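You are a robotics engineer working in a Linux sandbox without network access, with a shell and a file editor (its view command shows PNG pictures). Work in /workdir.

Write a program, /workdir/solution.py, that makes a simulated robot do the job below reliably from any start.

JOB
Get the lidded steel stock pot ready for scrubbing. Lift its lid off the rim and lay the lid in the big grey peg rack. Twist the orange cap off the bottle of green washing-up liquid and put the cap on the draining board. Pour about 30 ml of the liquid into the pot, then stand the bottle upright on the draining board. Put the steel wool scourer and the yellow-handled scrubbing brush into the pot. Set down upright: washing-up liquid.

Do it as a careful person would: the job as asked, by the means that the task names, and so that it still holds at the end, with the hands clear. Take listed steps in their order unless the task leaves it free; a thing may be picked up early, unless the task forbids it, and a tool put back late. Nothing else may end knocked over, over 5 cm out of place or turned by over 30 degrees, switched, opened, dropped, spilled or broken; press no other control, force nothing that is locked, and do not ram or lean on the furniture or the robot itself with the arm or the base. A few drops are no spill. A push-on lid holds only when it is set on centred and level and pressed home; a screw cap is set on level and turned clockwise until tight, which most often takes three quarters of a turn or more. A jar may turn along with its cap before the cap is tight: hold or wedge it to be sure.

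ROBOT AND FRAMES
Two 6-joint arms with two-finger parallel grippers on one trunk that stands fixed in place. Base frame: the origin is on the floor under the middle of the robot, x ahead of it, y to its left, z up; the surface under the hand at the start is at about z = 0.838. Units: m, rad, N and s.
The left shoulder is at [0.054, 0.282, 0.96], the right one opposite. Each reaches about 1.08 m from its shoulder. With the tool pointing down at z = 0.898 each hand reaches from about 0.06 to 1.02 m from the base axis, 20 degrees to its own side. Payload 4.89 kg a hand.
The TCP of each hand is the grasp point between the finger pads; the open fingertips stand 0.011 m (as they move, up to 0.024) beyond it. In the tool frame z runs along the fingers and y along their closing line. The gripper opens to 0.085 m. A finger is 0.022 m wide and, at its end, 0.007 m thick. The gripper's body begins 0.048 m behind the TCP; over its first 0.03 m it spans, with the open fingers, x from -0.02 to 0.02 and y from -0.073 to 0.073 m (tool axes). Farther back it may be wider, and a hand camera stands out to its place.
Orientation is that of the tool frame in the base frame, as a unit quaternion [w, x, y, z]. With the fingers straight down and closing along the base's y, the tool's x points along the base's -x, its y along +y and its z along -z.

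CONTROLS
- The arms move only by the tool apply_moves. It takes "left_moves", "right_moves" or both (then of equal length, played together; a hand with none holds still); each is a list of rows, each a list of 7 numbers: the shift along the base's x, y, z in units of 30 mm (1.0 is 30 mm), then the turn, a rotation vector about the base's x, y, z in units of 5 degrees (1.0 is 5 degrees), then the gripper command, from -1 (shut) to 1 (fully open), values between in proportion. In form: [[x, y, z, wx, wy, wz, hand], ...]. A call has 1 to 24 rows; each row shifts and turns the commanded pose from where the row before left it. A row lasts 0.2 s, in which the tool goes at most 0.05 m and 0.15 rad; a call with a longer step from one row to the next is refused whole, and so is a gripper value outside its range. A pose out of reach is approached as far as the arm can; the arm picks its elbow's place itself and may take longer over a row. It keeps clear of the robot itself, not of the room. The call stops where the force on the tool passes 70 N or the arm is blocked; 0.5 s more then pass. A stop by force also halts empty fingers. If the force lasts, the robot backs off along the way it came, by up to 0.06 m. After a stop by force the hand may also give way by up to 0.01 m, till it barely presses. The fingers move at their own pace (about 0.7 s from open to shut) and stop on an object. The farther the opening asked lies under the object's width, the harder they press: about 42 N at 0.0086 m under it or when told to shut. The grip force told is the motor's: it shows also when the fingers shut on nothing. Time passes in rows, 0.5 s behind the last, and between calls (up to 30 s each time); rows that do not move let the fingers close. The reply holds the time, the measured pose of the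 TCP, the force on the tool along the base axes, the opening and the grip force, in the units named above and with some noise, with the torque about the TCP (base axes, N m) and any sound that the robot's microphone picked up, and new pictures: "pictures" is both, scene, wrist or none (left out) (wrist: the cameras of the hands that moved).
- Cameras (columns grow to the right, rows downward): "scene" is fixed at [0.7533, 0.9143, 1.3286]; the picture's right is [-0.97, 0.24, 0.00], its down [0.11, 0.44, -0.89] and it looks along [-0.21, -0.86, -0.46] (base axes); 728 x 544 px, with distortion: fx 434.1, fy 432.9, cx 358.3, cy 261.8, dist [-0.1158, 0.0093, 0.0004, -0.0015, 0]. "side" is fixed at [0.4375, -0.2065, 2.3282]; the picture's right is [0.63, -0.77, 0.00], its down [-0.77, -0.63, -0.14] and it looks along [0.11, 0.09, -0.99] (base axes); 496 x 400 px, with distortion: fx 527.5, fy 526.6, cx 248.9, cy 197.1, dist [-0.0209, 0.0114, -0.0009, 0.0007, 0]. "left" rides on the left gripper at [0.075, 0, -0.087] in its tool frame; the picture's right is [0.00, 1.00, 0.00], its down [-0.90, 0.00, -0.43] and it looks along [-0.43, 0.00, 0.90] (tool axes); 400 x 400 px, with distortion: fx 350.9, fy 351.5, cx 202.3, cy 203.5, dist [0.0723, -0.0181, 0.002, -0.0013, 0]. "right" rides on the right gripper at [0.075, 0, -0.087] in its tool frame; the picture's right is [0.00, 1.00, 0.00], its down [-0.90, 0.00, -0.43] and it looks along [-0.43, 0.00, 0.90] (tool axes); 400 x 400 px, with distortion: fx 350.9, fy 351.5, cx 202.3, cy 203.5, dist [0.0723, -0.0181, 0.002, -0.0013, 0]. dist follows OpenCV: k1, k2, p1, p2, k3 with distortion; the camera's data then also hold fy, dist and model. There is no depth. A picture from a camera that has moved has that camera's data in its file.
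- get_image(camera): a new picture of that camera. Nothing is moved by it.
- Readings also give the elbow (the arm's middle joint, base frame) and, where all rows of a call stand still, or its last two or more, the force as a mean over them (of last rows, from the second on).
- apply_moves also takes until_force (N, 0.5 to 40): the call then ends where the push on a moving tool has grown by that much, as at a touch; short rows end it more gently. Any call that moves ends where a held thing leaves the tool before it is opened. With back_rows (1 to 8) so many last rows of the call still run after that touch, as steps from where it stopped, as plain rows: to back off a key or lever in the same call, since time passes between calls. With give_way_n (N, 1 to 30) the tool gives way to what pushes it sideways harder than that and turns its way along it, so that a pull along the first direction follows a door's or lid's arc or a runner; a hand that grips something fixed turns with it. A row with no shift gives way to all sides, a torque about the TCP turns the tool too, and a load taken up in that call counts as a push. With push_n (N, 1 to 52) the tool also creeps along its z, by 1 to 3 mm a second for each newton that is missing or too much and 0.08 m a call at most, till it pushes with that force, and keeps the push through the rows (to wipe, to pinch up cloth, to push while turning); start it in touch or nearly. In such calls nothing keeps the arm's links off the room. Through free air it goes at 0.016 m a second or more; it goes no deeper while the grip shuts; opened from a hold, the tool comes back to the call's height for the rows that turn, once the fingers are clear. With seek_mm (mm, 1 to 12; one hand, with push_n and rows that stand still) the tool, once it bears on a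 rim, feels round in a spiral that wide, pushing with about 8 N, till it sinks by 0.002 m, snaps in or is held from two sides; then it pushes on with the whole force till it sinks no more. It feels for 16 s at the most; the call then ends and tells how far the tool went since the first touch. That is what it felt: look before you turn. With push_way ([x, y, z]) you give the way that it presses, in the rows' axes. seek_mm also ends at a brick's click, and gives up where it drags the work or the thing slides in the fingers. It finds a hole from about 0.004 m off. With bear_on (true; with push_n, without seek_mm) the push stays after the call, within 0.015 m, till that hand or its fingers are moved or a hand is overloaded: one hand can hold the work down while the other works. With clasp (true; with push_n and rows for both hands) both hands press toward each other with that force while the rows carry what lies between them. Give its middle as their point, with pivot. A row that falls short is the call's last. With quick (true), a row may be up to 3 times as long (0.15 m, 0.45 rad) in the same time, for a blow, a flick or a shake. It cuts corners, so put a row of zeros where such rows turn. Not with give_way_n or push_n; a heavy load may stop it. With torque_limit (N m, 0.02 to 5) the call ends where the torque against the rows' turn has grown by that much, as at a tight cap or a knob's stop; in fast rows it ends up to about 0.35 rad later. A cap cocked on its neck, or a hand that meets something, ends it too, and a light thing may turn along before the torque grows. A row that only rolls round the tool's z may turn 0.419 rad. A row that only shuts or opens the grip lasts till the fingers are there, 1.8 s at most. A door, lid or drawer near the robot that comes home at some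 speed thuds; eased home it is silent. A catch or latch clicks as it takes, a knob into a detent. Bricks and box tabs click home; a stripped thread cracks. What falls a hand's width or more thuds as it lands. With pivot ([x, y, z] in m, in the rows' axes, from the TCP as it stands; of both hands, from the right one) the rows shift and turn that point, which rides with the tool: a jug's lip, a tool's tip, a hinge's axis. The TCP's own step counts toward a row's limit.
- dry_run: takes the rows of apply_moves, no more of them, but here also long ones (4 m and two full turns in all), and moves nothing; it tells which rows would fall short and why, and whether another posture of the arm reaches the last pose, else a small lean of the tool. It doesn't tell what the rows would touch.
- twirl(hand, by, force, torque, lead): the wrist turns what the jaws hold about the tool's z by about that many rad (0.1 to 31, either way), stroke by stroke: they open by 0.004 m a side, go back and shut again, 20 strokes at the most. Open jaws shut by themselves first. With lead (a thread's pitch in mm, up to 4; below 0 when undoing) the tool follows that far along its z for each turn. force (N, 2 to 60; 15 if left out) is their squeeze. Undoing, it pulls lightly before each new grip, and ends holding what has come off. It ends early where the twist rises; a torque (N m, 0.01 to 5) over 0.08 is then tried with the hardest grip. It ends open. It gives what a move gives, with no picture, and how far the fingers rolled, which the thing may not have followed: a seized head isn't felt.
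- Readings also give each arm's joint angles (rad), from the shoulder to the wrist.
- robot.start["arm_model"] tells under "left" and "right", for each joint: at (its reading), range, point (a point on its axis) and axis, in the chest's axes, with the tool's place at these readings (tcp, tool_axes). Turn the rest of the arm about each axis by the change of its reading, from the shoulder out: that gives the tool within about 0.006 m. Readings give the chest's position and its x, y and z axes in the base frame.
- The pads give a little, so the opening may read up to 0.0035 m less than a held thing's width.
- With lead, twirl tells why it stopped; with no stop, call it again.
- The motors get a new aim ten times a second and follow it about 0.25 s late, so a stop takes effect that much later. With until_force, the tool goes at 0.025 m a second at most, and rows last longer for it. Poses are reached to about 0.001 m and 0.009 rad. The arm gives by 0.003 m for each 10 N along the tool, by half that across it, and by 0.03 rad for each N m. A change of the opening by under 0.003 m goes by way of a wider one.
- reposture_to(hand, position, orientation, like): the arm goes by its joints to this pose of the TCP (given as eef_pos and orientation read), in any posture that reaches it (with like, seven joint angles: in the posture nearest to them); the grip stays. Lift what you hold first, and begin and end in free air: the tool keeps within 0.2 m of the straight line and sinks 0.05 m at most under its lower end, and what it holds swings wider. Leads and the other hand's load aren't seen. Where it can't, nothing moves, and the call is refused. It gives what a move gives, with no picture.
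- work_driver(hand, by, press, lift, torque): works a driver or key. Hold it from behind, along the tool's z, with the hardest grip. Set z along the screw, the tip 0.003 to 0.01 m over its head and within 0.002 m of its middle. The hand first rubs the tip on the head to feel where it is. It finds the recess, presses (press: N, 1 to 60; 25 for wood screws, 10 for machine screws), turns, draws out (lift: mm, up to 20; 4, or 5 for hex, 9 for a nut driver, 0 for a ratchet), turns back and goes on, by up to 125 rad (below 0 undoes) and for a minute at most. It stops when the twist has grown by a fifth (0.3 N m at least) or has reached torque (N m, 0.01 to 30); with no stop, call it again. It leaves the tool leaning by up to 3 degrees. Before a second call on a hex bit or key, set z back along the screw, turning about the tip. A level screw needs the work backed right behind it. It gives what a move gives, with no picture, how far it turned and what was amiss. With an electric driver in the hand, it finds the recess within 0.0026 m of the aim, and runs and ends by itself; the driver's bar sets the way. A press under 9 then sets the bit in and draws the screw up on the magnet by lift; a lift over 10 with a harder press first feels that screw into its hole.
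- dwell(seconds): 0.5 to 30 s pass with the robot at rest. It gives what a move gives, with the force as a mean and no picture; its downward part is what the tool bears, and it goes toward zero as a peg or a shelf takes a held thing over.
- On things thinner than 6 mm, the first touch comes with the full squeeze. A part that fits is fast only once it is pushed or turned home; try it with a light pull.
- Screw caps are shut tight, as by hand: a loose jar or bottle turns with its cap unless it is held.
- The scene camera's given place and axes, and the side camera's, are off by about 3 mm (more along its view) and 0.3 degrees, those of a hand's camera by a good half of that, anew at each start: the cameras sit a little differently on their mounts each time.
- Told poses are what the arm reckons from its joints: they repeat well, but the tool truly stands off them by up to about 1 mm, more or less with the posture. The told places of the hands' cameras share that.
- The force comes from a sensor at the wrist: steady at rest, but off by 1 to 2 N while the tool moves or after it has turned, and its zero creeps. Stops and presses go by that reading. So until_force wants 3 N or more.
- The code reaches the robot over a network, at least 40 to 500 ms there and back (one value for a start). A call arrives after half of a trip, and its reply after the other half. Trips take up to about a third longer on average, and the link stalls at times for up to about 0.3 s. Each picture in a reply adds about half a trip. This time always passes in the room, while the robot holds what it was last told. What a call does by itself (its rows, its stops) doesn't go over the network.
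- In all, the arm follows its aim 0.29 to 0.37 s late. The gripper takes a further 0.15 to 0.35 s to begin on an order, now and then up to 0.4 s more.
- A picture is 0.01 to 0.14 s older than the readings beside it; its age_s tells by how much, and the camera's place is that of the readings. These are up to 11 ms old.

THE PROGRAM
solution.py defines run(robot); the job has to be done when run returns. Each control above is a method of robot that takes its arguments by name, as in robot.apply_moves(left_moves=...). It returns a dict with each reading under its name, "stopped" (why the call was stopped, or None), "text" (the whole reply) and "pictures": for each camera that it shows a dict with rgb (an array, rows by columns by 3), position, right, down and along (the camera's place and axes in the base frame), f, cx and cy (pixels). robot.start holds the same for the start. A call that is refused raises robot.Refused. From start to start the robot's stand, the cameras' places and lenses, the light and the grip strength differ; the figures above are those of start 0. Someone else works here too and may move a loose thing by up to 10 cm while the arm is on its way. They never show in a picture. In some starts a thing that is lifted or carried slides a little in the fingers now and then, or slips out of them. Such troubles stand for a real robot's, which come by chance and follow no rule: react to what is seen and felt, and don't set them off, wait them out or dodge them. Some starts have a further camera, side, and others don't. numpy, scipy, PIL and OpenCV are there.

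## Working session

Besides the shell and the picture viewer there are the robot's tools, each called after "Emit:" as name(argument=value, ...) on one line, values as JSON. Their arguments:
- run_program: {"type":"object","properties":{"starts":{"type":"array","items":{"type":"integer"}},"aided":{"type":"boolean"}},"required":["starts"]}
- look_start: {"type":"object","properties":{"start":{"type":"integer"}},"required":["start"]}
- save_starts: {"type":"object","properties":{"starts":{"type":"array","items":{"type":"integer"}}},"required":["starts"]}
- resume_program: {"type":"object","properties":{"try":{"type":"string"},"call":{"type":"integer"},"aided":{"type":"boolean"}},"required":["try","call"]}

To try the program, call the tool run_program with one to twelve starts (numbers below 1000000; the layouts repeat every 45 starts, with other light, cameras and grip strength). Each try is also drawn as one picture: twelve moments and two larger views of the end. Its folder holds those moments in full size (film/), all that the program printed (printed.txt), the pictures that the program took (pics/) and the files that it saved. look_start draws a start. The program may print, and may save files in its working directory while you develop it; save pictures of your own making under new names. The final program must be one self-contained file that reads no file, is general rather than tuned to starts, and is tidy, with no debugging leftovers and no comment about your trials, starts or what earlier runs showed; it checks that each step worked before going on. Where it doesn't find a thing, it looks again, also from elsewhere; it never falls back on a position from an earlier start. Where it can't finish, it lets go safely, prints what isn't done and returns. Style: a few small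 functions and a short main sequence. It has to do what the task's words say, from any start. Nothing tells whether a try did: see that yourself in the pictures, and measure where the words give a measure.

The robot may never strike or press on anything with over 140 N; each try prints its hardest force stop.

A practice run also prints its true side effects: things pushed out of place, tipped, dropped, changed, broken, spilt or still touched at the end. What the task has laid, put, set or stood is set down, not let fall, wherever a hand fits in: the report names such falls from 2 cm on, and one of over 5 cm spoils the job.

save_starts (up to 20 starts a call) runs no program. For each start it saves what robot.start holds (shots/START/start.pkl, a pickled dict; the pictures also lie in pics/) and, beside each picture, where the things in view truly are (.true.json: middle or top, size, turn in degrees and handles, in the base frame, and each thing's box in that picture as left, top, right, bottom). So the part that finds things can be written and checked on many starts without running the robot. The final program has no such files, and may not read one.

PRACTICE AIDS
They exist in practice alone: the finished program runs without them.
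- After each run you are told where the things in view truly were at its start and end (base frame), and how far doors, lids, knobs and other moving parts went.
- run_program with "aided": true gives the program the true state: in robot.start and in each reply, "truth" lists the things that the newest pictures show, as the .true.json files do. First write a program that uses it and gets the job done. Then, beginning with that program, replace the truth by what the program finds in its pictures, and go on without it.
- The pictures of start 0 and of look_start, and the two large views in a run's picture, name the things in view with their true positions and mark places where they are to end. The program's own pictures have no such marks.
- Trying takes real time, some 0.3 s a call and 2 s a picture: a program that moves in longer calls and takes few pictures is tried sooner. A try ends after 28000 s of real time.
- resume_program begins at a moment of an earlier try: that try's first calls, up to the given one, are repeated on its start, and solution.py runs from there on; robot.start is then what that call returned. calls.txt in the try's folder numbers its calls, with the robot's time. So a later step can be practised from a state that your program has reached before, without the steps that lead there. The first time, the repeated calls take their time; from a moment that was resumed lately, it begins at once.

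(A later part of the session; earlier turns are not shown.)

Emit:
run_program(starts=[3,8,9,11,13,1,2,10,12], aided=true)

```text
start 3: the program ran to its end; ended at 505 s after 235 calls; force stops 1, the hardest at 90 N; side effects: scrub brush was dropped, not set down; scrubbing brush was let fall 24 cm into its place; picture: runs/013_start3/film.png
truly, at the start (base frame, m): stock pot lid middle [0.596, 0.313, 0.768], turned -90.0 degrees; grey peg rack top [0.634, -0.316, 0.852], turned -90.0 degrees; washing-up liquid middle [0.63, 0.01, 0.96], turned -90.0 degrees; stock pot middle [0.604, 0.317, 0.65], turned 0.0 degrees; draining board top [0.64, -0.25, 0.84], turned -90.0 degrees; steel wool scourer middle [0.8, 0.01, 0.854], turned 0.0 degrees; scrubbing brush middle [0.76, -0.417, 0.967], turned -90.0 degrees; lid middle [0.63, 0.01, 1.071], turned -90.0 degrees
truly, at the end (base frame, m): stock pot lid middle [0.604, -0.206, 0.955], turned -92.0 degrees; grey peg rack top [0.634, -0.317, 0.852], turned -90.0 degrees; washing-up liquid middle [0.63, 0.01, 0.96], turned -90.0 degrees; stock pot middle [0.604, 0.317, 0.65], turned 0.0 degrees; draining board top [0.64, -0.25, 0.84], turned -90.0 degrees; steel wool scourer middle [0.8, 0.01, 0.854], turned 0.0 degrees; scrubbing brush middle [0.755, -0.299, 0.919], turned -89.0 degrees; lid middle [0.63, 0.01, 1.071], turned -90.0 degrees; swing spout middle [0.927, 0.408, 1.15], turned to 0.0 degrees (shut 0.0, open 125.0)
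truly, parts that move: swing spout turns from 0 (shut) to 125 (open) degrees: 0 at the start, 0 to 0 on the way, 0 at the end; dishwasher drain key slides from 0 (shut) to 2 (open) mm: -0 at the start, -0 to -0 on the way, -0 at the end; dishwasher cycle key slides from 0 (shut) to 2 (open) mm: -0 at the start, -0 to -0 on the way, -0 at the end; soap button slides from 0 (shut) to 12 (open) mm: -0 at the start, -0 to -0 on the way, -0 at the end; spout tap lever turns from 0 (shut) to 100 (open) degrees: 0 at the start, 0 to 0 on the way, 0 at the end; cold tap lever turns from 0 (shut) to 100 (open) degrees: 100 at the start, 100 to 100 on the way, 100 at the end; dishwasher power key slides from 0 (shut) to 2 (open) mm: -0 at the start, -0 to -0 on the way, -0 at the end
Trouble: the lid is not in the fingers
Trouble: the lid is not to be seen
Trouble: the right hand fell short: out of reach
Trouble: the right hand fell short: out of reach
Trouble: the right hand fell short: stopped in row 3 (left hand): the force on the tool passed its limit at 90 N (the readings are from after the stop) (hand on the other arm); the commanded pose is now the measured one
Trouble: the brush is not to be seen
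Trouble: the brush is not in the fingers
Trouble: the brush is not to be seen
Trouble: the brush is not in the fingers
Trouble: the brush is not to be seen
Trouble: the brush is not in the fingers
Trouble: the brush is not to be seen
Not done: bring the brush within reach; put the scourer into the pot; put the brush into the pot

start 8: the program ran to its end; ended at 308 s after 186 calls; force stops 6, the hardest at 104 N; side effects: scrub brush was dropped, not set down; scrubbing brush was let fall 11 cm into its place; picture: runs/013_start8/film.png
truly, at the start (base frame, m): stock pot lid middle [0.596, 0.363, 0.768], turned -90.0 degrees; grey peg rack top [0.634, -0.266, 0.852], turned -90.0 degrees; washing-up liquid middle [0.63, 0.06, 0.96], turned -90.0 degrees; stock pot middle [0.604, 0.367, 0.65], turned 0.0 degrees; draining board top [0.64, -0.2, 0.84], turned -90.0 degrees; steel wool scourer middle [0.8, 0.06, 0.854], turned 0.0 degrees; scrubbing brush middle [0.76, -0.367, 0.967], turned -90.0 degrees; lid middle [0.63, 0.06, 1.071], turned -90.0 degrees; grey peg rack middle [0.634, -0.266, 0.891], turned -90.0 degrees
truly, at the end (base frame, m): stock pot lid middle [0.607, -0.164, 0.955], turned -90.0 degrees; grey peg rack top [0.634, -0.266, 0.852], turned -90.0 degrees; washing-up liquid middle [0.63, 0.06, 0.96], turned -90.0 degrees; stock pot middle [0.604, 0.367, 0.65], turned 0.0 degrees; draining board top [0.64, -0.2, 0.84], turned -90.0 degrees; steel wool scourer middle [0.8, 0.06, 0.854], turned 0.0 degrees; scrubbing brush middle [0.561, -0.306, 0.95], turned -48.0 degrees; lid middle [0.63, 0.06, 1.071], turned -90.0 degrees; swing spout middle [0.927, 0.458, 1.15], turned to 0.0 degrees (shut 0.0, open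 125.0)
truly, parts that move: swing spout turns from 0 (shut) to 125 (open) degrees: 0 at the start, 0 to 0 on the way, 0 at the end; soap button slides from 0 (shut) to 12 (open) mm: -0 at the start, -0 to -0 on the way, -0 at the end; spout tap lever turns from 0 (shut) to 100 (open) degrees: 0 at the start, 0 to 0 on the way, 0 at the end; cold tap lever turns from 0 (shut) to 100 (open) degrees: 100 at the start, 100 to 100 on the way, 100 at the end
Trouble: the right hand fell short: out of reach
Trouble: the right hand fell short: out of reach
Trouble: the right hand fell short: stopped in row 5 (left hand): the force on the tool passed its limit at 104 N (the readings are from after the stop) (hand on the other arm); the commanded pose is now the measured one
Trouble: the left hand fell short: stopped in row 4 (right hand): the force on the tool passed its limit at 90 N (the readings are from after the stop) (hand on the other arm); the commanded pose is now the measured one
Trouble: the right hand fell short: stopped in row 3 (left hand): the force on the tool passed its limit at 84 N (the readings are from after the stop) (hand on the other arm); the commanded pose is now the measured one
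Trouble: the right hand fell short: stopped in row 5 (left hand): the force on the tool passed its limit at 104 N (the readings are from after the stop) (hand on the other arm); the commanded pose is now the measured one
Trouble: the left hand fell short: stopped in row 3 (left hand): the force on the tool passed its limit at 97 N (the readings are from after the stop) (hand on the other arm); the commanded pose is now the measured one
Trouble: the brush is not in the fingers
Trouble: the brush is not to be seen
Trouble: the brush is not in the fingers
Trouble: the brush is not to be seen
Trouble: the brush is not in the fingers
Trouble: the brush is not to be seen
Not done: bring the brush within reach; put the scourer into the pot; put the brush into the pot

start 9: the program ran to its end; ended at 438 s after 247 calls; force stops 0; side effects: none; picture: runs/013_start9/film.png
truly, at the start (base frame, m): stock pot lid middle [0.596, 0.313, 0.768], turned -90.0 degrees; grey peg rack top [0.634, -0.316, 0.852], turned -90.0 degrees; washing-up liquid middle [0.63, 0.01, 0.96], turned -90.0 degrees; stock pot middle [0.604, 0.317, 0.65], turned 0.0 degrees; draining board top [0.64, -0.25, 0.84], turned -90.0 degrees; steel wool scourer middle [0.8, 0.01, 0.854], turned 0.0 degrees; scrubbing brush middle [0.76, -0.417, 0.967], turned -90.0 degrees; lid middle [0.63, 0.01, 1.071], turned -90.0 degrees
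truly, at the end (base frame, m): stock pot lid middle [0.609, -0.215, 0.955], turned -90.0 degrees; grey peg rack top [0.634, -0.316, 0.852], turned -90.0 degrees; washing-up liquid middle [0.637, 0.006, 0.96], turned -91.0 degrees; stock pot middle [0.604, 0.318, 0.65], turned 0.0 degrees; draining board top [0.64, -0.25, 0.84], turned -90.0 degrees; steel wool scourer middle [0.615, 0.275, 0.573], turned 0.0 degrees; stock pot top [0.609, 0.32, 0.559], turned 0.0 degrees; scrubbing brush middle [0.617, 0.351, 0.603], turned 0.0 degrees; lid middle [0.496, 0.006, 0.853], turned 91.0 degrees; swing spout middle [0.927, 0.408, 1.15], turned to 0.0 degrees (shut 0.0, open 125.0); spout tap lever middle [0.978, 0.509, 1.037], turned to 0.0 degrees (shut 0.0, open 100.0); cold tap lever middle [0.967, 0.517, 0.91], turned to 100.0 degrees (shut 0.0, open 100.0); soap button middle [0.966, 0.406, 1.203], slid to -0.0 (shut 0.0, open 0.012)
truly, parts that move: swing spout turns from 0 (shut) to 125 (open) degrees: 0 at the start, 0 to 0 on the way, 0 at the end; soap button slides from 0 (shut) to 12 (open) mm: -0 at the start, -0 to -0 on the way, -0 at the end; spout tap lever turns from 0 (shut) to 100 (open) degrees: 0 at the start, 0 to 0 on the way, 0 at the end; cold tap lever turns from 0 (shut) to 100 (open) degrees: 100 at the start, 100 to 100 on the way, 100 at the end; sink lamp switch turns from -5 (shut) to 5 (open) degrees: 5 at the start, 5 to 5 on the way, 5 at the end; soap dispenser lid turns from 0 (shut) to 80 (open) degrees: -0 at the start, -0 to -0 on the way, -0 at the end
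Trouble: the left hand fell short: out of reach
The bottle's level shows -1 ml poured.
The bottle's level shows 30 ml poured.
Trouble: the brush is not in the fingers
Trouble: the brush is not to be seen
The pot is ready for scrubbing.

start 11: the program ran to its end; ended at 341 s after 165 calls; force stops 0; side effects: dish soap/cap was dropped, not set down; picture: runs/013_start11/film.png
truly, at the start (base frame, m): stock pot lid middle [0.596, 0.363, 0.768], turned -90.0 degrees; grey peg rack top [0.634, -0.266, 0.852], turned -90.0 degrees; washing-up liquid middle [0.63, 0.06, 0.96], turned -90.0 degrees; stock pot middle [0.604, 0.367, 0.65], turned 0.0 degrees; draining board top [0.64, -0.2, 0.84], turned -90.0 degrees; steel wool scourer middle [0.8, 0.06, 0.854], turned 0.0 degrees; scrubbing brush middle [0.76, -0.367, 0.967], turned -90.0 degrees; lid middle [0.63, 0.06, 1.071], turned -90.0 degrees; grey peg rack middle [0.634, -0.266, 0.891], turned -90.0 degrees
truly, at the end (base frame, m): stock pot lid middle [0.606, -0.161, 0.955], turned -90.0 degrees; grey peg rack top [0.634, -0.266, 0.852], turned -90.0 degrees; washing-up liquid middle [0.625, 0.057, 0.96], turned -92.0 degrees; stock pot middle [0.604, 0.367, 0.65], turned 0.0 degrees; draining board top [0.64, -0.2, 0.84], turned -90.0 degrees; steel wool scourer middle [0.8, 0.06, 0.854], turned 0.0 degrees; scrubbing brush middle [0.76, -0.367, 0.967], turned -90.0 degrees; swing spout middle [0.927, 0.458, 1.15], turned to 0.0 degrees (shut 0.0, open 125.0)
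truly, parts that move: swing spout turns from 0 (shut) to 125 (open) degrees: 0 at the start, 0 to 0 on the way, 0 at the end; soap button slides from 0 (shut) to 12 (open) mm: -0 at the start, -0 to -0 on the way, -0 at the end; spout tap lever turns from 0 (shut) to 100 (open) degrees: 0 at the start, 0 to 0 on the way, 0 at the end; cold tap lever turns from 0 (shut) to 100 (open) degrees: 100 at the start, 100 to 100 on the way, 100 at the end
Trouble: the cap is not in the fingers
Trouble: the right hand fell short: out of reach
Trouble: the right hand fell short: out of reach
Trouble: the right hand fell short: out of reach
Not done: twist the cap off and put it on the draining board; bring the brush within reach; put the scourer into the pot; put the brush into the pot

start 13: the program ran to its end; ended at 312 s after 200 calls; force stops 2, the hardest at 108 N; side effects: scrub brush was dropped, not set down; scrubbing brush was let fall 20 cm into its place; picture: runs/013_start13/film.png
truly, at the start (base frame, m): stock pot lid middle [0.596, 0.413, 0.768], turned -90.0 degrees; grey peg rack top [0.634, -0.216, 0.852], turned -90.0 degrees; washing-up liquid middle [0.63, 0.11, 0.96], turned -90.0 degrees; stock pot middle [0.604, 0.417, 0.65], turned 0.0 degrees; draining board top [0.64, -0.15, 0.84], turned -90.0 degrees; steel wool scourer middle [0.8, 0.11, 0.854], turned 0.0 degrees; scrubbing brush middle [0.76, -0.317, 0.967], turned -90.0 degrees; lid middle [0.63, 0.11, 1.071], turned -90.0 degrees; grey peg rack middle [0.634, -0.216, 0.891], turned -90.0 degrees
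truly, at the end (base frame, m): stock pot lid middle [0.611, -0.11, 0.955], turned -90.0 degrees; grey peg rack top [0.634, -0.216, 0.852], turned -90.0 degrees; washing-up liquid middle [0.63, 0.11, 0.96], turned -90.0 degrees; stock pot middle [0.604, 0.417, 0.65], turned 0.0 degrees; draining board top [0.64, -0.15, 0.84], turned -90.0 degrees; steel wool scourer middle [0.8, 0.11, 0.854], turned 0.0 degrees; scrubbing brush middle [0.703, -0.32, 0.916], turned 177.0 degrees; lid middle [0.63, 0.11, 1.071], turned -90.0 degrees
truly, parts that move: swing spout turns from 0 (shut) to 125 (open) degrees: 0 at the start, 0 to 0 on the way, 0 at the end; soap button slides from 0 (shut) to 12 (open) mm: -0 at the start, -0 to -0 on the way, -0 at the end; spout tap lever turns from 0 (shut) to 100 (open) degrees: 0 at the start, 0 to 0 on the way, 0 at the end; cold tap lever turns from 0 (shut) to 100 (open) degrees: 100 at the start, 100 to 100 on the way, 100 at the end
Trouble: the right hand fell short: out of reach
Trouble: the right hand fell short: stopped in row 6 (right hand): the force on the tool passed its limit at 77 N (the readings are from after the stop) (hand on the other arm); the commanded pose is now the measured one
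Trouble: the right hand fell short: stopped in row 5 (left hand): the force on the tool passed its limit at 108 N (the readings are from after the stop) (hand on the other arm); the commanded pose is now the measured one
Trouble: the brush is not to be seen
Trouble: the right hand fell short: out of reach
Trouble: the brush is not to be seen
Trouble: the right hand fell short: out of reach
Trouble: the brush is not to be seen
Trouble: the fallen brush is not to be seen
Trouble: the right hand fell short: stopped in row 5 (right hand): the arm was blocked; the commanded pose is now the measured one
Trouble: the brush is not to be seen
Not done: bring the brush within reach; put the scourer into the pot; put the brush into the pot

start 1: the program ran to its end; ended at 381 s after 171 calls; force stops 0; side effects: none; picture: runs/013_start1/film.png
truly, at the start (base frame, m): stock pot lid middle [0.596, 0.413, 0.768], turned -90.0 degrees; grey peg rack top [0.634, -0.216, 0.852], turned -90.0 degrees; washing-up liquid middle [0.63, 0.11, 0.96], turned -90.0 degrees; stock pot middle [0.604, 0.417, 0.65], turned 0.0 degrees; draining board top [0.64, -0.15, 0.84], turned -90.0 degrees; steel wool scourer middle [0.8, 0.11, 0.854], turned 0.0 degrees; scrubbing brush middle [0.76, -0.317, 0.967], turned -90.0 degrees; lid middle [0.63, 0.11, 1.071], turned -90.0 degrees; grey peg rack middle [0.634, -0.216, 0.891], turned -90.0 degrees
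truly, at the end (base frame, m): stock pot lid middle [0.607, -0.11, 0.955], turned -90.0 degrees; grey peg rack top [0.634, -0.216, 0.852], turned -90.0 degrees; washing-up liquid middle [0.627, 0.11, 0.96], turned -94.0 degrees; stock pot middle [0.604, 0.417, 0.65], turned 0.0 degrees; draining board top [0.64, -0.15, 0.84], turned -90.0 degrees; steel wool scourer middle [0.611, 0.371, 0.573], turned -4.0 degrees; stock pot top [0.609, 0.419, 0.559], turned 0.0 degrees; scrubbing brush middle [0.617, 0.448, 0.603], turned 0.0 degrees; lid middle [0.488, 0.108, 0.853], turned 105.0 degrees; swing spout middle [0.927, 0.508, 1.15], turned to 0.0 degrees (shut 0.0, open 125.0); spout tap lever middle [0.978, 0.609, 1.037], turned to 0.0 degrees (shut 0.0, open 100.0); soap button middle [0.966, 0.506, 1.203], slid to -0.0 (shut 0.0, open 0.012); cold tap lever middle [0.967, 0.617, 0.91], turned to 100.0 degrees (shut 0.0, open 100.0)
truly, parts that move: swing spout turns from 0 (shut) to 125 (open) degrees: 0 at the start, 0 to 0 on the way, 0 at the end; soap button slides from 0 (shut) to 12 (open) mm: -0 at the start, -0 to -0 on the way, -0 at the end; spout tap lever turns from 0 (shut) to 100 (open) degrees: 0 at the start, 0 to 0 on the way, 0 at the end; cold tap lever turns from 0 (shut) to 100 (open) degrees: 100 at the start, 100 to 100 on the way, 100 at the end; sink lamp switch turns from -5 (shut) to 5 (open) degrees: 5 at the start, 5 to 5 on the way, 5 at the end
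The bottle's level shows 30 ml poured.
The pot is ready for scrubbing.

start 2: the program ran to its end; ended at 339 s after 168 calls; force stops 0; side effects: none; picture: runs/013_start2/film.png
truly, at the start (base frame, m): stock pot lid middle [0.596, 0.363, 0.768], turned -90.0 degrees; grey peg rack top [0.634, -0.266, 0.852], turned -90.0 degrees; washing-up liquid middle [0.63, 0.06, 0.96], turned -90.0 degrees; stock pot middle [0.604, 0.367, 0.65], turned 0.0 degrees; draining board top [0.64, -0.2, 0.84], turned -90.0 degrees; steel wool scourer middle [0.8, 0.06, 0.854], turned 0.0 degrees; scrubbing brush middle [0.76, -0.367, 0.967], turned -90.0 degrees; lid middle [0.63, 0.06, 1.071], turned -90.0 degrees
truly, at the end (base frame, m): stock pot lid middle [0.609, -0.163, 0.955], turned -90.0 degrees; grey peg rack top [0.634, -0.266, 0.852], turned -90.0 degrees; washing-up liquid middle [0.629, 0.054, 0.96], turned -95.0 degrees; stock pot middle [0.604, 0.367, 0.65], turned 0.0 degrees; draining board top [0.64, -0.2, 0.84], turned -90.0 degrees; steel wool scourer middle [0.625, 0.322, 0.573], turned 8.0 degrees; stock pot top [0.609, 0.37, 0.559], turned 0.0 degrees; scrubbing brush middle [0.62, 0.398, 0.603], turned 0.0 degrees; lid middle [0.49, 0.054, 0.853], turned 77.0 degrees; swing spout middle [0.927, 0.458, 1.15], turned to 0.0 degrees (shut 0.0, open 125.0); soap button middle [0.966, 0.456, 1.203], slid to -0.0 (shut 0.0, open 0.012); spout tap lever middle [0.978, 0.559, 1.037], turned to 0.0 degrees (shut 0.0, open 100.0); cold tap lever middle [0.967, 0.567, 0.91], turned to 100.0 degrees (shut 0.0, open 100.0)
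truly, parts that move: swing spout turns from 0 (shut) to 125 (open) degrees: 0 at the start, 0 to 0 on the way, 0 at the end; soap button slides from 0 (shut) to 12 (open) mm: -0 at the start, -0 to -0 on the way, -0 at the end; spout tap lever turns from 0 (shut) to 100 (open) degrees: 0 at the start, 0 to 0 on the way, 0 at the end; cold tap lever turns from 0 (shut) to 100 (open) degrees: 100 at the start, 100 to 100 on the way, 100 at the end; sink lamp switch turns from -5 (shut) to 5 (open) degrees: 5 at the start, 5 to 5 on the way, 5 at the end
The bottle's level shows 30 ml poured.
The pot is ready for scrubbing.

start 10: the program ran to its end; ended at 319 s after 172 calls; force stops 0; side effects: none; picture: runs/013_start10/film.png
truly, at the start (base frame, m): stock pot lid middle [0.596, 0.413, 0.768], turned -90.0 degrees; grey peg rack top [0.634, -0.216, 0.852], turned -90.0 degrees; washing-up liquid middle [0.63, 0.11, 0.96], turned -90.0 degrees; stock pot middle [0.604, 0.417, 0.65], turned 0.0 degrees; draining board top [0.64, -0.15, 0.84], turned -90.0 degrees; steel wool scourer middle [0.8, 0.11, 0.854], turned 0.0 degrees; scrubbing brush middle [0.76, -0.317, 0.967], turned -90.0 degrees; lid middle [0.63, 0.11, 1.071], turned -90.0 degrees
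truly, at the end (base frame, m): stock pot lid middle [0.603, -0.104, 0.955], turned -91.0 degrees; grey peg rack top [0.634, -0.216, 0.852], turned -90.0 degrees; washing-up liquid middle [0.624, 0.107, 0.96], turned -95.0 degrees; stock pot middle [0.604, 0.417, 0.65], turned 0.0 degrees; draining board top [0.64, -0.15, 0.84], turned -90.0 degrees; steel wool scourer middle [0.618, 0.368, 0.573], turned -1.0 degrees; stock pot top [0.609, 0.419, 0.559], turned 0.0 degrees; scrubbing brush middle [0.62, 0.447, 0.603], turned 0.0 degrees; lid middle [0.484, 0.11, 0.853], turned 82.0 degrees; swing spout middle [0.927, 0.508, 1.15], turned to 0.0 degrees (shut 0.0, open 125.0); spout tap lever middle [0.978, 0.609, 1.037], turned to 0.0 degrees (shut 0.0, open 100.0); soap button middle [0.966, 0.506, 1.203], slid to -0.0 (shut 0.0, open 0.012); cold tap lever middle [0.967, 0.617, 0.91], turned to 100.0 degrees (shut 0.0, open 100.0); worn yellow sponge middle [0.982, 0.226, 0.862]
truly, parts that move: swing spout turns from 0 (shut) to 125 (open) degrees: 0 at the start, 0 to 0 on the way, 0 at the end; soap button slides from 0 (shut) to 12 (open) mm: -0 at the start, -0 to -0 on the way, -0 at the end; spout tap lever turns from 0 (shut) to 100 (open) degrees: 0 at the start, 0 to 0 on the way, 0 at the end; cold tap lever turns from 0 (shut) to 100 (open) degrees: 100 at the start, 100 to 100 on the way, 100 at the end; sink lamp switch turns from -5 (shut) to 5 (open) degrees: 5 at the start, 5 to 5 on the way, 5 at the end
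The bottle's level shows 29 ml poured.
The pot is ready for scrubbing.

start 12: the program ran to its end; ended at 324 s after 168 calls; force stops 0; side effects: none; picture: runs/013_start12/film.png
truly, at the start (base frame, m): stock pot lid middle [0.596, 0.313, 0.768], turned -90.0 degrees; grey peg rack top [0.634, -0.316, 0.852], turned -90.0 degrees; washing-up liquid middle [0.63, 0.01, 0.96], turned -90.0 degrees; stock pot middle [0.604, 0.317, 0.65], turned 0.0 degrees; draining board top [0.64, -0.25, 0.84], turned -90.0 degrees; steel wool scourer middle [0.8, 0.01, 0.854], turned 0.0 degrees; scrubbing brush middle [0.76, -0.417, 0.967], turned -90.0 degrees; lid middle [0.63, 0.01, 1.071], turned -90.0 degrees
truly, at the end (base frame, m): stock pot lid middle [0.611, -0.209, 0.955], turned -90.0 degrees; washing-up liquid middle [0.631, 0.009, 0.96], turned -89.0 degrees; stock pot middle [0.604, 0.317, 0.65], turned 0.0 degrees; draining board top [0.64, -0.25, 0.84], turned -90.0 degrees; steel wool scourer middle [0.617, 0.271, 0.573], turned 12.0 degrees; stock pot top [0.609, 0.32, 0.559], turned 0.0 degrees; scrubbing brush middle [0.618, 0.349, 0.603], turned 0.0 degrees; lid middle [0.487, 0.01, 0.853], turned 90.0 degrees; swing spout middle [0.927, 0.408, 1.15], turned to 0.0 degrees (shut 0.0, open 125.0); spout tap lever middle [0.978, 0.509, 1.037], turned to 0.0 degrees (shut 0.0, open 100.0); soap button middle [0.966, 0.406, 1.203], slid to -0.0 (shut 0.0, open 0.012); cold tap lever middle [0.967, 0.517, 0.91], turned to 100.0 degrees (shut 0.0, open 100.0)
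truly, parts that move: swing spout turns from 0 (shut) to 125 (open) degrees: 0 at the start, 0 to 0 on the way, 0 at the end; soap button slides from 0 (shut) to 12 (open) mm: -0 at the start, -0 to -0 on the way, -0 at the end; spout tap lever turns from 0 (shut) to 100 (open) degrees: 0 at the start, 0 to 0 on the way, 0 at the end; cold tap lever turns from 0 (shut) to 100 (open) degrees: 100 at the start, 100 to 100 on the way, 100 at the end; sink lamp switch turns from -5 (shut) to 5 (open) degrees: 5 at the start, 5 to 5 on the way, 5 at the end
The bottle's level shows 30 ml poured.
The pot is ready for scrubbing.
```

```bash
cd /workdir/dev; ./lg 013_start3 lay_lid end | head -150
```

```text
[4 7.4] ===== lay_lid real 10
[5 8.7] mv l [0.4995, 0.3398, 1.2187] F [0.2, -0.1, 0.3] gap 0.0852  
[6 8.7] FIND lid ok 0.59 [0.5952 0.3131 0.8   ] yaw 0.0 tilt 0.0
[7 12.1] mv l [0.5962, 0.3137, 1.0107] F [0.2, 0.4, -0.1] gap 0.0852  
[8 12.1] FIND lid ok 0.61 [0.5946 0.3158 0.8   ] yaw 0.0 tilt 0.0
[9 14.9] mv l [0.5939, 0.3154, 0.855] F [-0.3, 0.3, 0.0] gap 0.0852  
[10 14.9] FIND lid's knob ok 0.74 [0.5929 0.314  0.8   ] yaw 0.0 tilt 0.0
[11 20.9] mv l [0.5919, 0.3139, 0.7807] F [-0.1, 0.1, 0.9] gap 0.0852 STOP  21 (left hand): TOUCH
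[12 22.2] mv l [0.5919, 0.3138, 0.7972] F [-0.8, 0.2, 0.4] gap 0.0852  
[13 24.7] mv l [0.5922, 0.3133, 0.7974] F [-1.0, 0.8, 0.3] gap 0.0408  
[13 24.7] INJECT DROP ('lid', 'l')
[14 26.5]   TRUE stock pot lid [0.595, 0.314, 0.808] -90.0 3
[14 26.5] mv l [0.5922, 0.3138, 0.8373] F [-0.5, 0.3, -3.1] gap 0.0408  
[15 29.1]   TRUE stock pot lid [0.596, 0.314, 0.768] -90.0 3
[15 29.1] mv l [0.5923, 0.3137, 0.8374] F [0.2, -0.1, 0.0] gap 0.0536  
[16 31.5] mv l [0.5923, 0.3137, 0.8374] F [0.3, 0.1, -0.2] gap 0.0  
[16 31.5] TROUBLE the lid is not in the fingers
[17 33.5] dwell l [0.5923, 0.3137, 0.8374] F [0.2, 0.3, -0.4] gap 0.0  
[18 34.8] mv r [0.3205, -0.3299, 1.2004] F [-0.1, 0.3, -0.1] gap 0.0852  
[19 36.8] dwell l [0.5923, 0.3137, 0.8374] F [0.2, 0.0, -0.2] gap 0.0  
[20 39.5] mv l [0.5923, 0.3137, 0.8374] F [0.3, 0.1, 0.3] gap 0.0848  
[21 45.2] mv l [0.5925, 0.314, 0.9274] F [-0.5, 0.0, -0.2] gap 0.0848  
[22 47.6] mv l [0.5918, 0.3141, 1.1303] F [-0.1, 0.8, -0.3] gap 0.0848  
[23 49.5] mv l [0.5011, 0.34, 1.2193] F [-0.2, 0.6, 0.2] gap 0.0848  
[24 53.8]   TRUE grey peg rack [0.634, -0.316, 0.891] -90.0 0
[24 53.8] mv l [0.4865, -0.2004, 1.159] F [-0.3, 0.5, 0.7] gap 0.0848  
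[25 53.8] FIND lid MISS 0.31 [ 0.6963 -0.31    0.979 ] yaw 0.0 tilt 0.0
[26 56.6] mv l [0.4074, -0.1998, 1.1796] F [-0.3, 0.4, -0.2] gap 0.0848  
[27 56.6] FIND lid MISS 0.27 [ 0.6849 -0.23    0.979 ] yaw 0.0 tilt 0.0
[28 59.4] mv l [0.5461, -0.1499, 1.1792] F [-0.4, 0.7, 0.1] gap 0.0848  
[29 59.4] FIND lid MISS 0.27 [ 0.5208 -0.1136  0.979 ] yaw 0.0 tilt 0.0
[30 62.2] mv l [0.4638, -0.2413, 1.1974] F [-0.4, 0.7, -0.1] gap 0.0848  
[31 62.2] FIND lid MISS 0.31 [ 0.7006 -0.1616  0.979 ] yaw 0.0 tilt 0.0
[31 62.2] TROUBLE the lid is not to be seen
[32 65.1] dwell l [0.4642, -0.2409, 1.1967] F [-0.4, 0.9, 0.4] gap 0.0848  
[33 66.4] mv r [0.3202, -0.33, 1.1998] F [-0.2, -0.1, -0.7] gap 0.0852  
[34 68.3] dwell l [0.4642, -0.2409, 1.1967] F [-0.5, 0.7, 0.3] gap 0.0848  
[35 72.6] mv l [0.4999, 0.3404, 1.2203] F [-0.5, 0.5, 0.5] gap 0.0848  
[36 74.0] mv l [0.5, 0.3399, 1.2204] F [-0.2, 1.1, 0.4] gap 0.0848  
[37 74.0] FIND lid ok 0.61 [0.5952 0.3135 0.8   ] yaw 0.0 tilt 0.0
[38 77.3] mv l [0.5956, 0.3131, 1.0095] F [0.0, 0.6, 0.5] gap 0.0848  
[39 77.3] FIND lid ok 0.60 [0.5938 0.3169 0.8   ] yaw 0.0 tilt 0.0
[40 80.3] mv l [0.5934, 0.3167, 0.8561] F [0.3, 0.7, 0.2] gap 0.0848  
[41 80.3] FIND lid's knob ok 0.74 [0.5926 0.3116 0.8   ] yaw 0.0 tilt 0.0
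[42 86.3] mv l [0.5939, 0.3111, 0.7822] F [0.2, 0.0, 0.9] gap 0.0848 STOP  21 (left hand): TOUCH
[43 87.6] mv l [0.594, 0.3113, 0.7989] F [-0.3, 0.0, 0.2] gap 0.0848  
[44 90.3] mv l [0.5943, 0.3114, 0.7993] F [2.1, 2.0, -0.1] gap 0.0408  
[45 92.0]   TRUE stock pot lid [0.595, 0.312, 0.808] -90.0 3
[45 92.0] mv l [0.5934, 0.3112, 0.8386] F [0.2, -0.5, -3.2] gap 0.0408  
[46 94.5]   TRUE stock pot lid [0.595, 0.312, 1.069] -90.0 3
[46 94.5] mv l [0.5932, 0.3111, 1.0999] F [-0.4, 0.5, -3.5] gap 0.0408  
[47 96.8]   TRUE stock pot lid [0.483, 0.138, 1.168] -90.0 5
[47 96.8] mv l [0.4812, 0.1366, 1.2001] F [0.2, 0.0, -3.4] gap 0.0408  
[48 99.7]   TRUE stock pot lid [0.478, -0.189, 1.168] -90.0 5
[48 99.7] mv l [0.4765, -0.1906, 1.2005] F [0.0, 0.2, -3.7] gap 0.0408  
[49 101.5]   TRUE stock pot lid [0.549, -0.203, 1.088] -90.0 5
[49 101.5] mv l [0.547, -0.2044, 1.1201] F [-0.4, -0.4, -3.5] gap 0.0408  
[50 103.3]   TRUE stock pot lid [0.609, -0.207, 0.998] -90.0 5
[50 103.3] mv l [0.6075, -0.2096, 1.03] F [-0.1, 0.2, -2.8] gap 0.0408  
[51 106.5]   TRUE stock pot lid [0.608, -0.208, 0.963] -90.0 5
[51 106.5] mv l [0.6063, -0.2096, 0.9952] F [0.3, 1.1, -2.3] gap 0.0408 STOP  11 (left hand): TOUCH
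[52 108.3]   TRUE stock pot lid [0.609, -0.207, 0.961] -90.0 3
[52 108.3] mv l [0.6078, -0.2088, 0.9928] F [1.1, 1.8, -1.4] gap 0.0408 STOP  4 (left hand): TOUCH
[53 110.0]   TRUE stock pot lid [0.607, -0.208, 0.959] -90.0 2
[53 110.0] mv l [0.6065, -0.2087, 0.9908] F [-0.6, -0.3, -3.5] gap 0.0408 STOP  4 (left hand): TOUCH
[54 111.6] mv l [0.6061, -0.2094, 0.9904] F [0.3, 1.0, -2.6] gap 0.0408 STOP  4 (left hand): TOUCH
[55 113.7]   TRUE stock pot lid [0.607, -0.209, 0.955] -90.0 0
[55 113.7] mv l [0.6059, -0.2096, 0.9899] F [0.2, 0.3, 0.2] gap 0.0852  
[56 115.4] mv l [0.6056, -0.2096, 1.0404] F [-0.7, 0.3, 0.5] gap 0.0852  
[57 117.3] mv l [0.5266, -0.1997, 1.1351] F [0.8, 0.2, 0.6] gap 0.0852  
[58 118.9] mv l [0.4877, -0.2002, 1.1588] F [0.3, 0.1, 0.8] gap 0.0852  
[59 118.9] FIND lid ok 0.65 [ 0.6096 -0.2071  0.979 ] yaw 0.0 tilt 0.0
[59 118.9] ===== fetch_brush real 178
[60 122.0] mv r [0.32, -0.3299, 1.1999] F [0.3, 0.1, -0.7] gap 0.0452  
[61 125.5] mv r [0.5503, -0.3727, 1.1699] F [-1.5, 0.0, 0.7] gap 0.0452  
[62 125.5] FIND brush ok 0.94 [ 0.7594 -0.4063  0.925 ] yaw -91.8 tilt 0.0
[63 128.6] mv r [0.6467, -0.4028, 1.0652] F [-1.4, 0.4, 0.7] gap 0.0452  
[64 128.6] FIND brush ok 0.94 [ 0.7584 -0.4067  0.925 ] yaw -90.7 tilt 0.0
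[65 131.1] mv r [0.7069, -0.4068, 1.0288] F [-1.6, 1.2, 1.4] gap 0.0452  
[66 131.1] FIND brush ok 0.94 [ 0.7601 -0.4064  0.925 ] yaw -89.9 tilt 0.0
[67 136.0] mv r [0.7556, -0.4065, 1.0033] F [-0.4, -0.1, 0.1] gap 0.0452  
[68 138.2] mv r [0.7555, -0.4066, 1.0031] F [-0.2, -0.3, 0.0] gap 0.0216  
[69 139.8]   TRUE scrubbing brush [0.748, -0.417, 0.979] -90.0 0
[69 139.8] mv r [0.7439, -0.4066, 1.0147] F [0.3, -0.1, -1.6] gap 0.0216  
[69 139.8] INJECT DROP ('brush', 'r')
[70 141.5]   TRUE scrubbing brush [0.719, -0.417, 0.996] -90.0 1
[70 141.5] mv r [0.7148, -0.4066, 1.0319] F [0.3, -0.3, -1.2] gap 0.0216  
[71 143.4]   TRUE scrubbing brush [0.722, -0.417, 0.981] -89.0 17
[71 143.4] mv r [0.715, -0.4066, 1.0318] F [0.4, -0.5, -1.8] gap 0.0345  
[72 145.7]   TRUE scrubbing brush [0.729, -0.417, 0.987] -89.0 20
[72 145.7] mv r [0.7152, -0.4066, 1.0315] F [0.2, -0.2, -0.5] gap 0.0164  
[72 145.7] TROUBLE the right hand fell short: out of reach
[73 147.7] dwell l [0.4873, -0.2001, 1.1591] F [0.2, 0.1, 0.0] gap 0.0852  
[74 149.8]   TRUE scrubbing brush [0.726, -0.417, 1.156] -89.0 24
[74 149.8] mv r [0.7139, -0.4064, 1.2001] F [-0.1, 0.2, -1.0] gap 0.016  
[75 151.9]   TRUE scrubbing brush [0.637, -0.282, 1.16] -89.0 29
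[75 151.9] mv r [0.6275, -0.2762, 1.2058] F [30.2, -31.3, 12.6] gap 0.016  
[75 151.9] TROUBLE the right hand fell short: out of reach
[76 153.8]   TRUE scrubbing brush [0.755, -0.299, 0.919] -89.0 180
[76 153.8] mv r [0.6277, -0.2757, 1.207] F [29.4, -31.0, 14.8] gap 0.0449  NOTE heard: thud
[77 155.4] mv r [0.6088, -0.2828, 1.215] F [1.4, -1.6, 0.9] gap 0.0449 STOP  3 (left hand): the force on the tool passed its limit at 90 N (the readings are from after the stop) (hand on the other arm); the comma 
[77 155.4] TROUBLE the right hand fell short:  3 (left hand): the force on the tool passed its limit at 90 N (the readings are from after the stop) (hand on the other arm)
[78 157.3] dwell l [0.4622, -0.1969, 1.1878] F [-0.8, 0.3, 0.2] gap 0.0852  
[79 161.3] mv l [0.5001, 0.3409, 1.2198] F [0.3, 0.3, 0.6] gap 0.0852  
[80 164.7] mv r [0.3377, 0.0444, 1.1331] F [-0.2, -0.3, 0.5] gap 0.0449  
[81 166.6] mv r [0.3369, 0.0413, 1.0022] F [0.4, 0.1, 0.3] gap 0.0449  
[82 166.6] FIND brush MISS -1.00 [0.4189 0.0418 0.84  ] yaw -90.0 tilt 0.0
[83 169.4] mv r [0.3369, 0.0411, 1.1296] F [0.4, 0.3, -0.5] gap 0.0449  
[84 171.1] mv r [0.257, 0.0417, 1.13] F [0.8, -0.2, -0.1] gap 0.0449  
[85 172.8] mv r [0.2561, 0.0419, 1.0228] F [-0.3, -0.5, -0.3] gap 0.0449  
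[86 172.8] FIND brush MISS -1.00 [0.4189 0.0418 0.84  ] yaw -90.0 tilt 0.0
[87 175.2] mv r [0.2558, 0.0417, 1.1298] F [0.3, -0.1, -0.9] gap 0.0449  
[88 177.1] mv r [0.3974, 0.0926, 1.1299] F [-0.6, -0.3, -0.2] gap 0.0449  
[89 178.8] mv r [0.3963, 0.0911, 1.0221] F [0.2, 0.3, 0.6] gap 0.0449  
[90 178.8] FIND brush MISS -1.00 [0.4189 0.0418 0.84  ] yaw -90.0 tilt 0.0
[91 181.2] mv r [0.3963, 0.0912, 1.1307] F [0.1, -0.3, -0.1] gap 0.0449  
[92 183.2] mv r [0.3073, -0.0082, 1.1299] F [0.0, -0.1, -0.7] gap 0.0449  
[93 184.9] mv r [0.3066, -0.0084, 1.0422] F [-0.4, -0.5, 0.0] gap 0.0449  
[94 184.9] FIND brush MISS -1.00 [0.4189 0.0418 0.84  ] yaw -90.0 tilt 0.0
[94 184.9] TROUBLE the brush is not to be seen
[95 187.6] dwell l [0.5002, 0.3409, 1.2197] F [-0.1, 0.9, 0.1] gap 0.0852  
[96 193.3] mv r [0.2284, -0.0083, 1.0884] F [0.2, 0.7, -0.3] gap 0.0449  
[97 195.0] mv r [0.2283, -0.0084, 1.1297] F [0.7, 0.4, 0.7] gap 0.0449  
[98 198.9] mv r [0.3201, -0.3299, 1.2002] F [1.4, 0.4, -1.5] gap 0.0449  
[99 200.9] dwell l [0.5002, 0.3409, 1.2197] F [0.5, 0.2, 0.6] gap 0.0852  
[100 202.3] mv l [0.4994, 0.3401, 1.2196] F [0.4, 0.4, 0.3] gap 0.0852  
[101 203.8] mv r [0.3203, -0.3302, 1.2] F [1.2, 0.2, -1.7] gap 0.0449  
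[102 207.3] mv r [0.5512, -0.3737, 1.1696] F [0.0, 0.1, 0.1] gap 0.0449  
[103 207.3] FIND brush MISS 0.59 [ 0.7211 -0.2632  0.925 ] yaw -91.3 tilt 0.0
[104 209.9] mv r [0.4704, -0.3729, 1.19] F [0.7, -0.2, 0.2] gap 0.0449  
[105 209.9] FIND brush MISS 0.57 [ 0.7014 -0.262   0.925 ] yaw -83.4 tilt 0.0
[106 213.0] mv r [0.6108, -0.3236, 1.1902] F [0.0, 0.1, 0.2] gap 0.0449  
[107 213.0] FIND brush MISS 0.47 [ 0.7287 -0.2553  0.925 ] yaw -92.8 tilt 0.0
[108 215.8] mv r [0.5207, -0.4234, 1.2105] F [0.3, 0.1, 0.1] gap 0.0449  
[109 215.8] FIND brush MISS 0.61 [ 0.7139 -0.2714  0.925 ] yaw -84.8 tilt 0.0
[109 215.8] TROUBLE the brush is not to be seen
[110 218.3] mv r [0.5502, -0.3734, 1.1697] F [0.3, -0.3, 0.7] gap 0.0449  
[111 218.3] FIND fallen brush ok 0.62 [ 0.728  -0.2697  0.925 ] yaw -81.3 tilt 0.0
[112 221.5] mv r [0.5507, -0.373, 1.1698] F [0.5, -0.3, 0.0] gap 0.0647  
[113 227.4] mv r [0.6059, -0.3273, 1.1053] F [-0.4, 0.4, -0.2] gap 0.0647  
[114 233.4] mv r [0.6611, -0.2816, 1.041] F [-0.5, -0.2, 0.5] gap 0.0647  
[115 234.9] mv r [0.6659, -0.2786, 1.0349] F [0.3, 0.6, -0.1] gap 0.0647  
[116 239.5] mv r [0.6973, -0.2734, 0.9783] F [0.7, -0.4, 0.2] gap 0.0647 STOP  19 (right hand): TOUCH
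[117 241.8] mv r [0.6965, -0.2736, 0.9785] F [-0.2, 0.2, -0.2] gap 0.0  
[117 241.8] TROUBLE the brush is not in the fingers
[118 243.8] dwell l [0.4998, 0.34, 1.2203] F [0.4, 0.5, 0.4] gap 0.0852  
[119 246.1] mv r [0.6965, -0.2736, 0.9785] F [0.4, 0.0, -0.1] gap 0.0653  
[120 251.8] mv r [0.6525, -0.2806, 1.0563] F [-0.3, -0.1, 0.2] gap 0.0653  
[121 253.3] mv r [0.6524, -0.2804, 1.1298] F [-0.2, 0.3, 0.1] gap 0.0653  
[122 256.7] mv r [0.3204, -0.3299, 1.2003] F [0.7, -0.2, -0.9] gap 0.0653  
```

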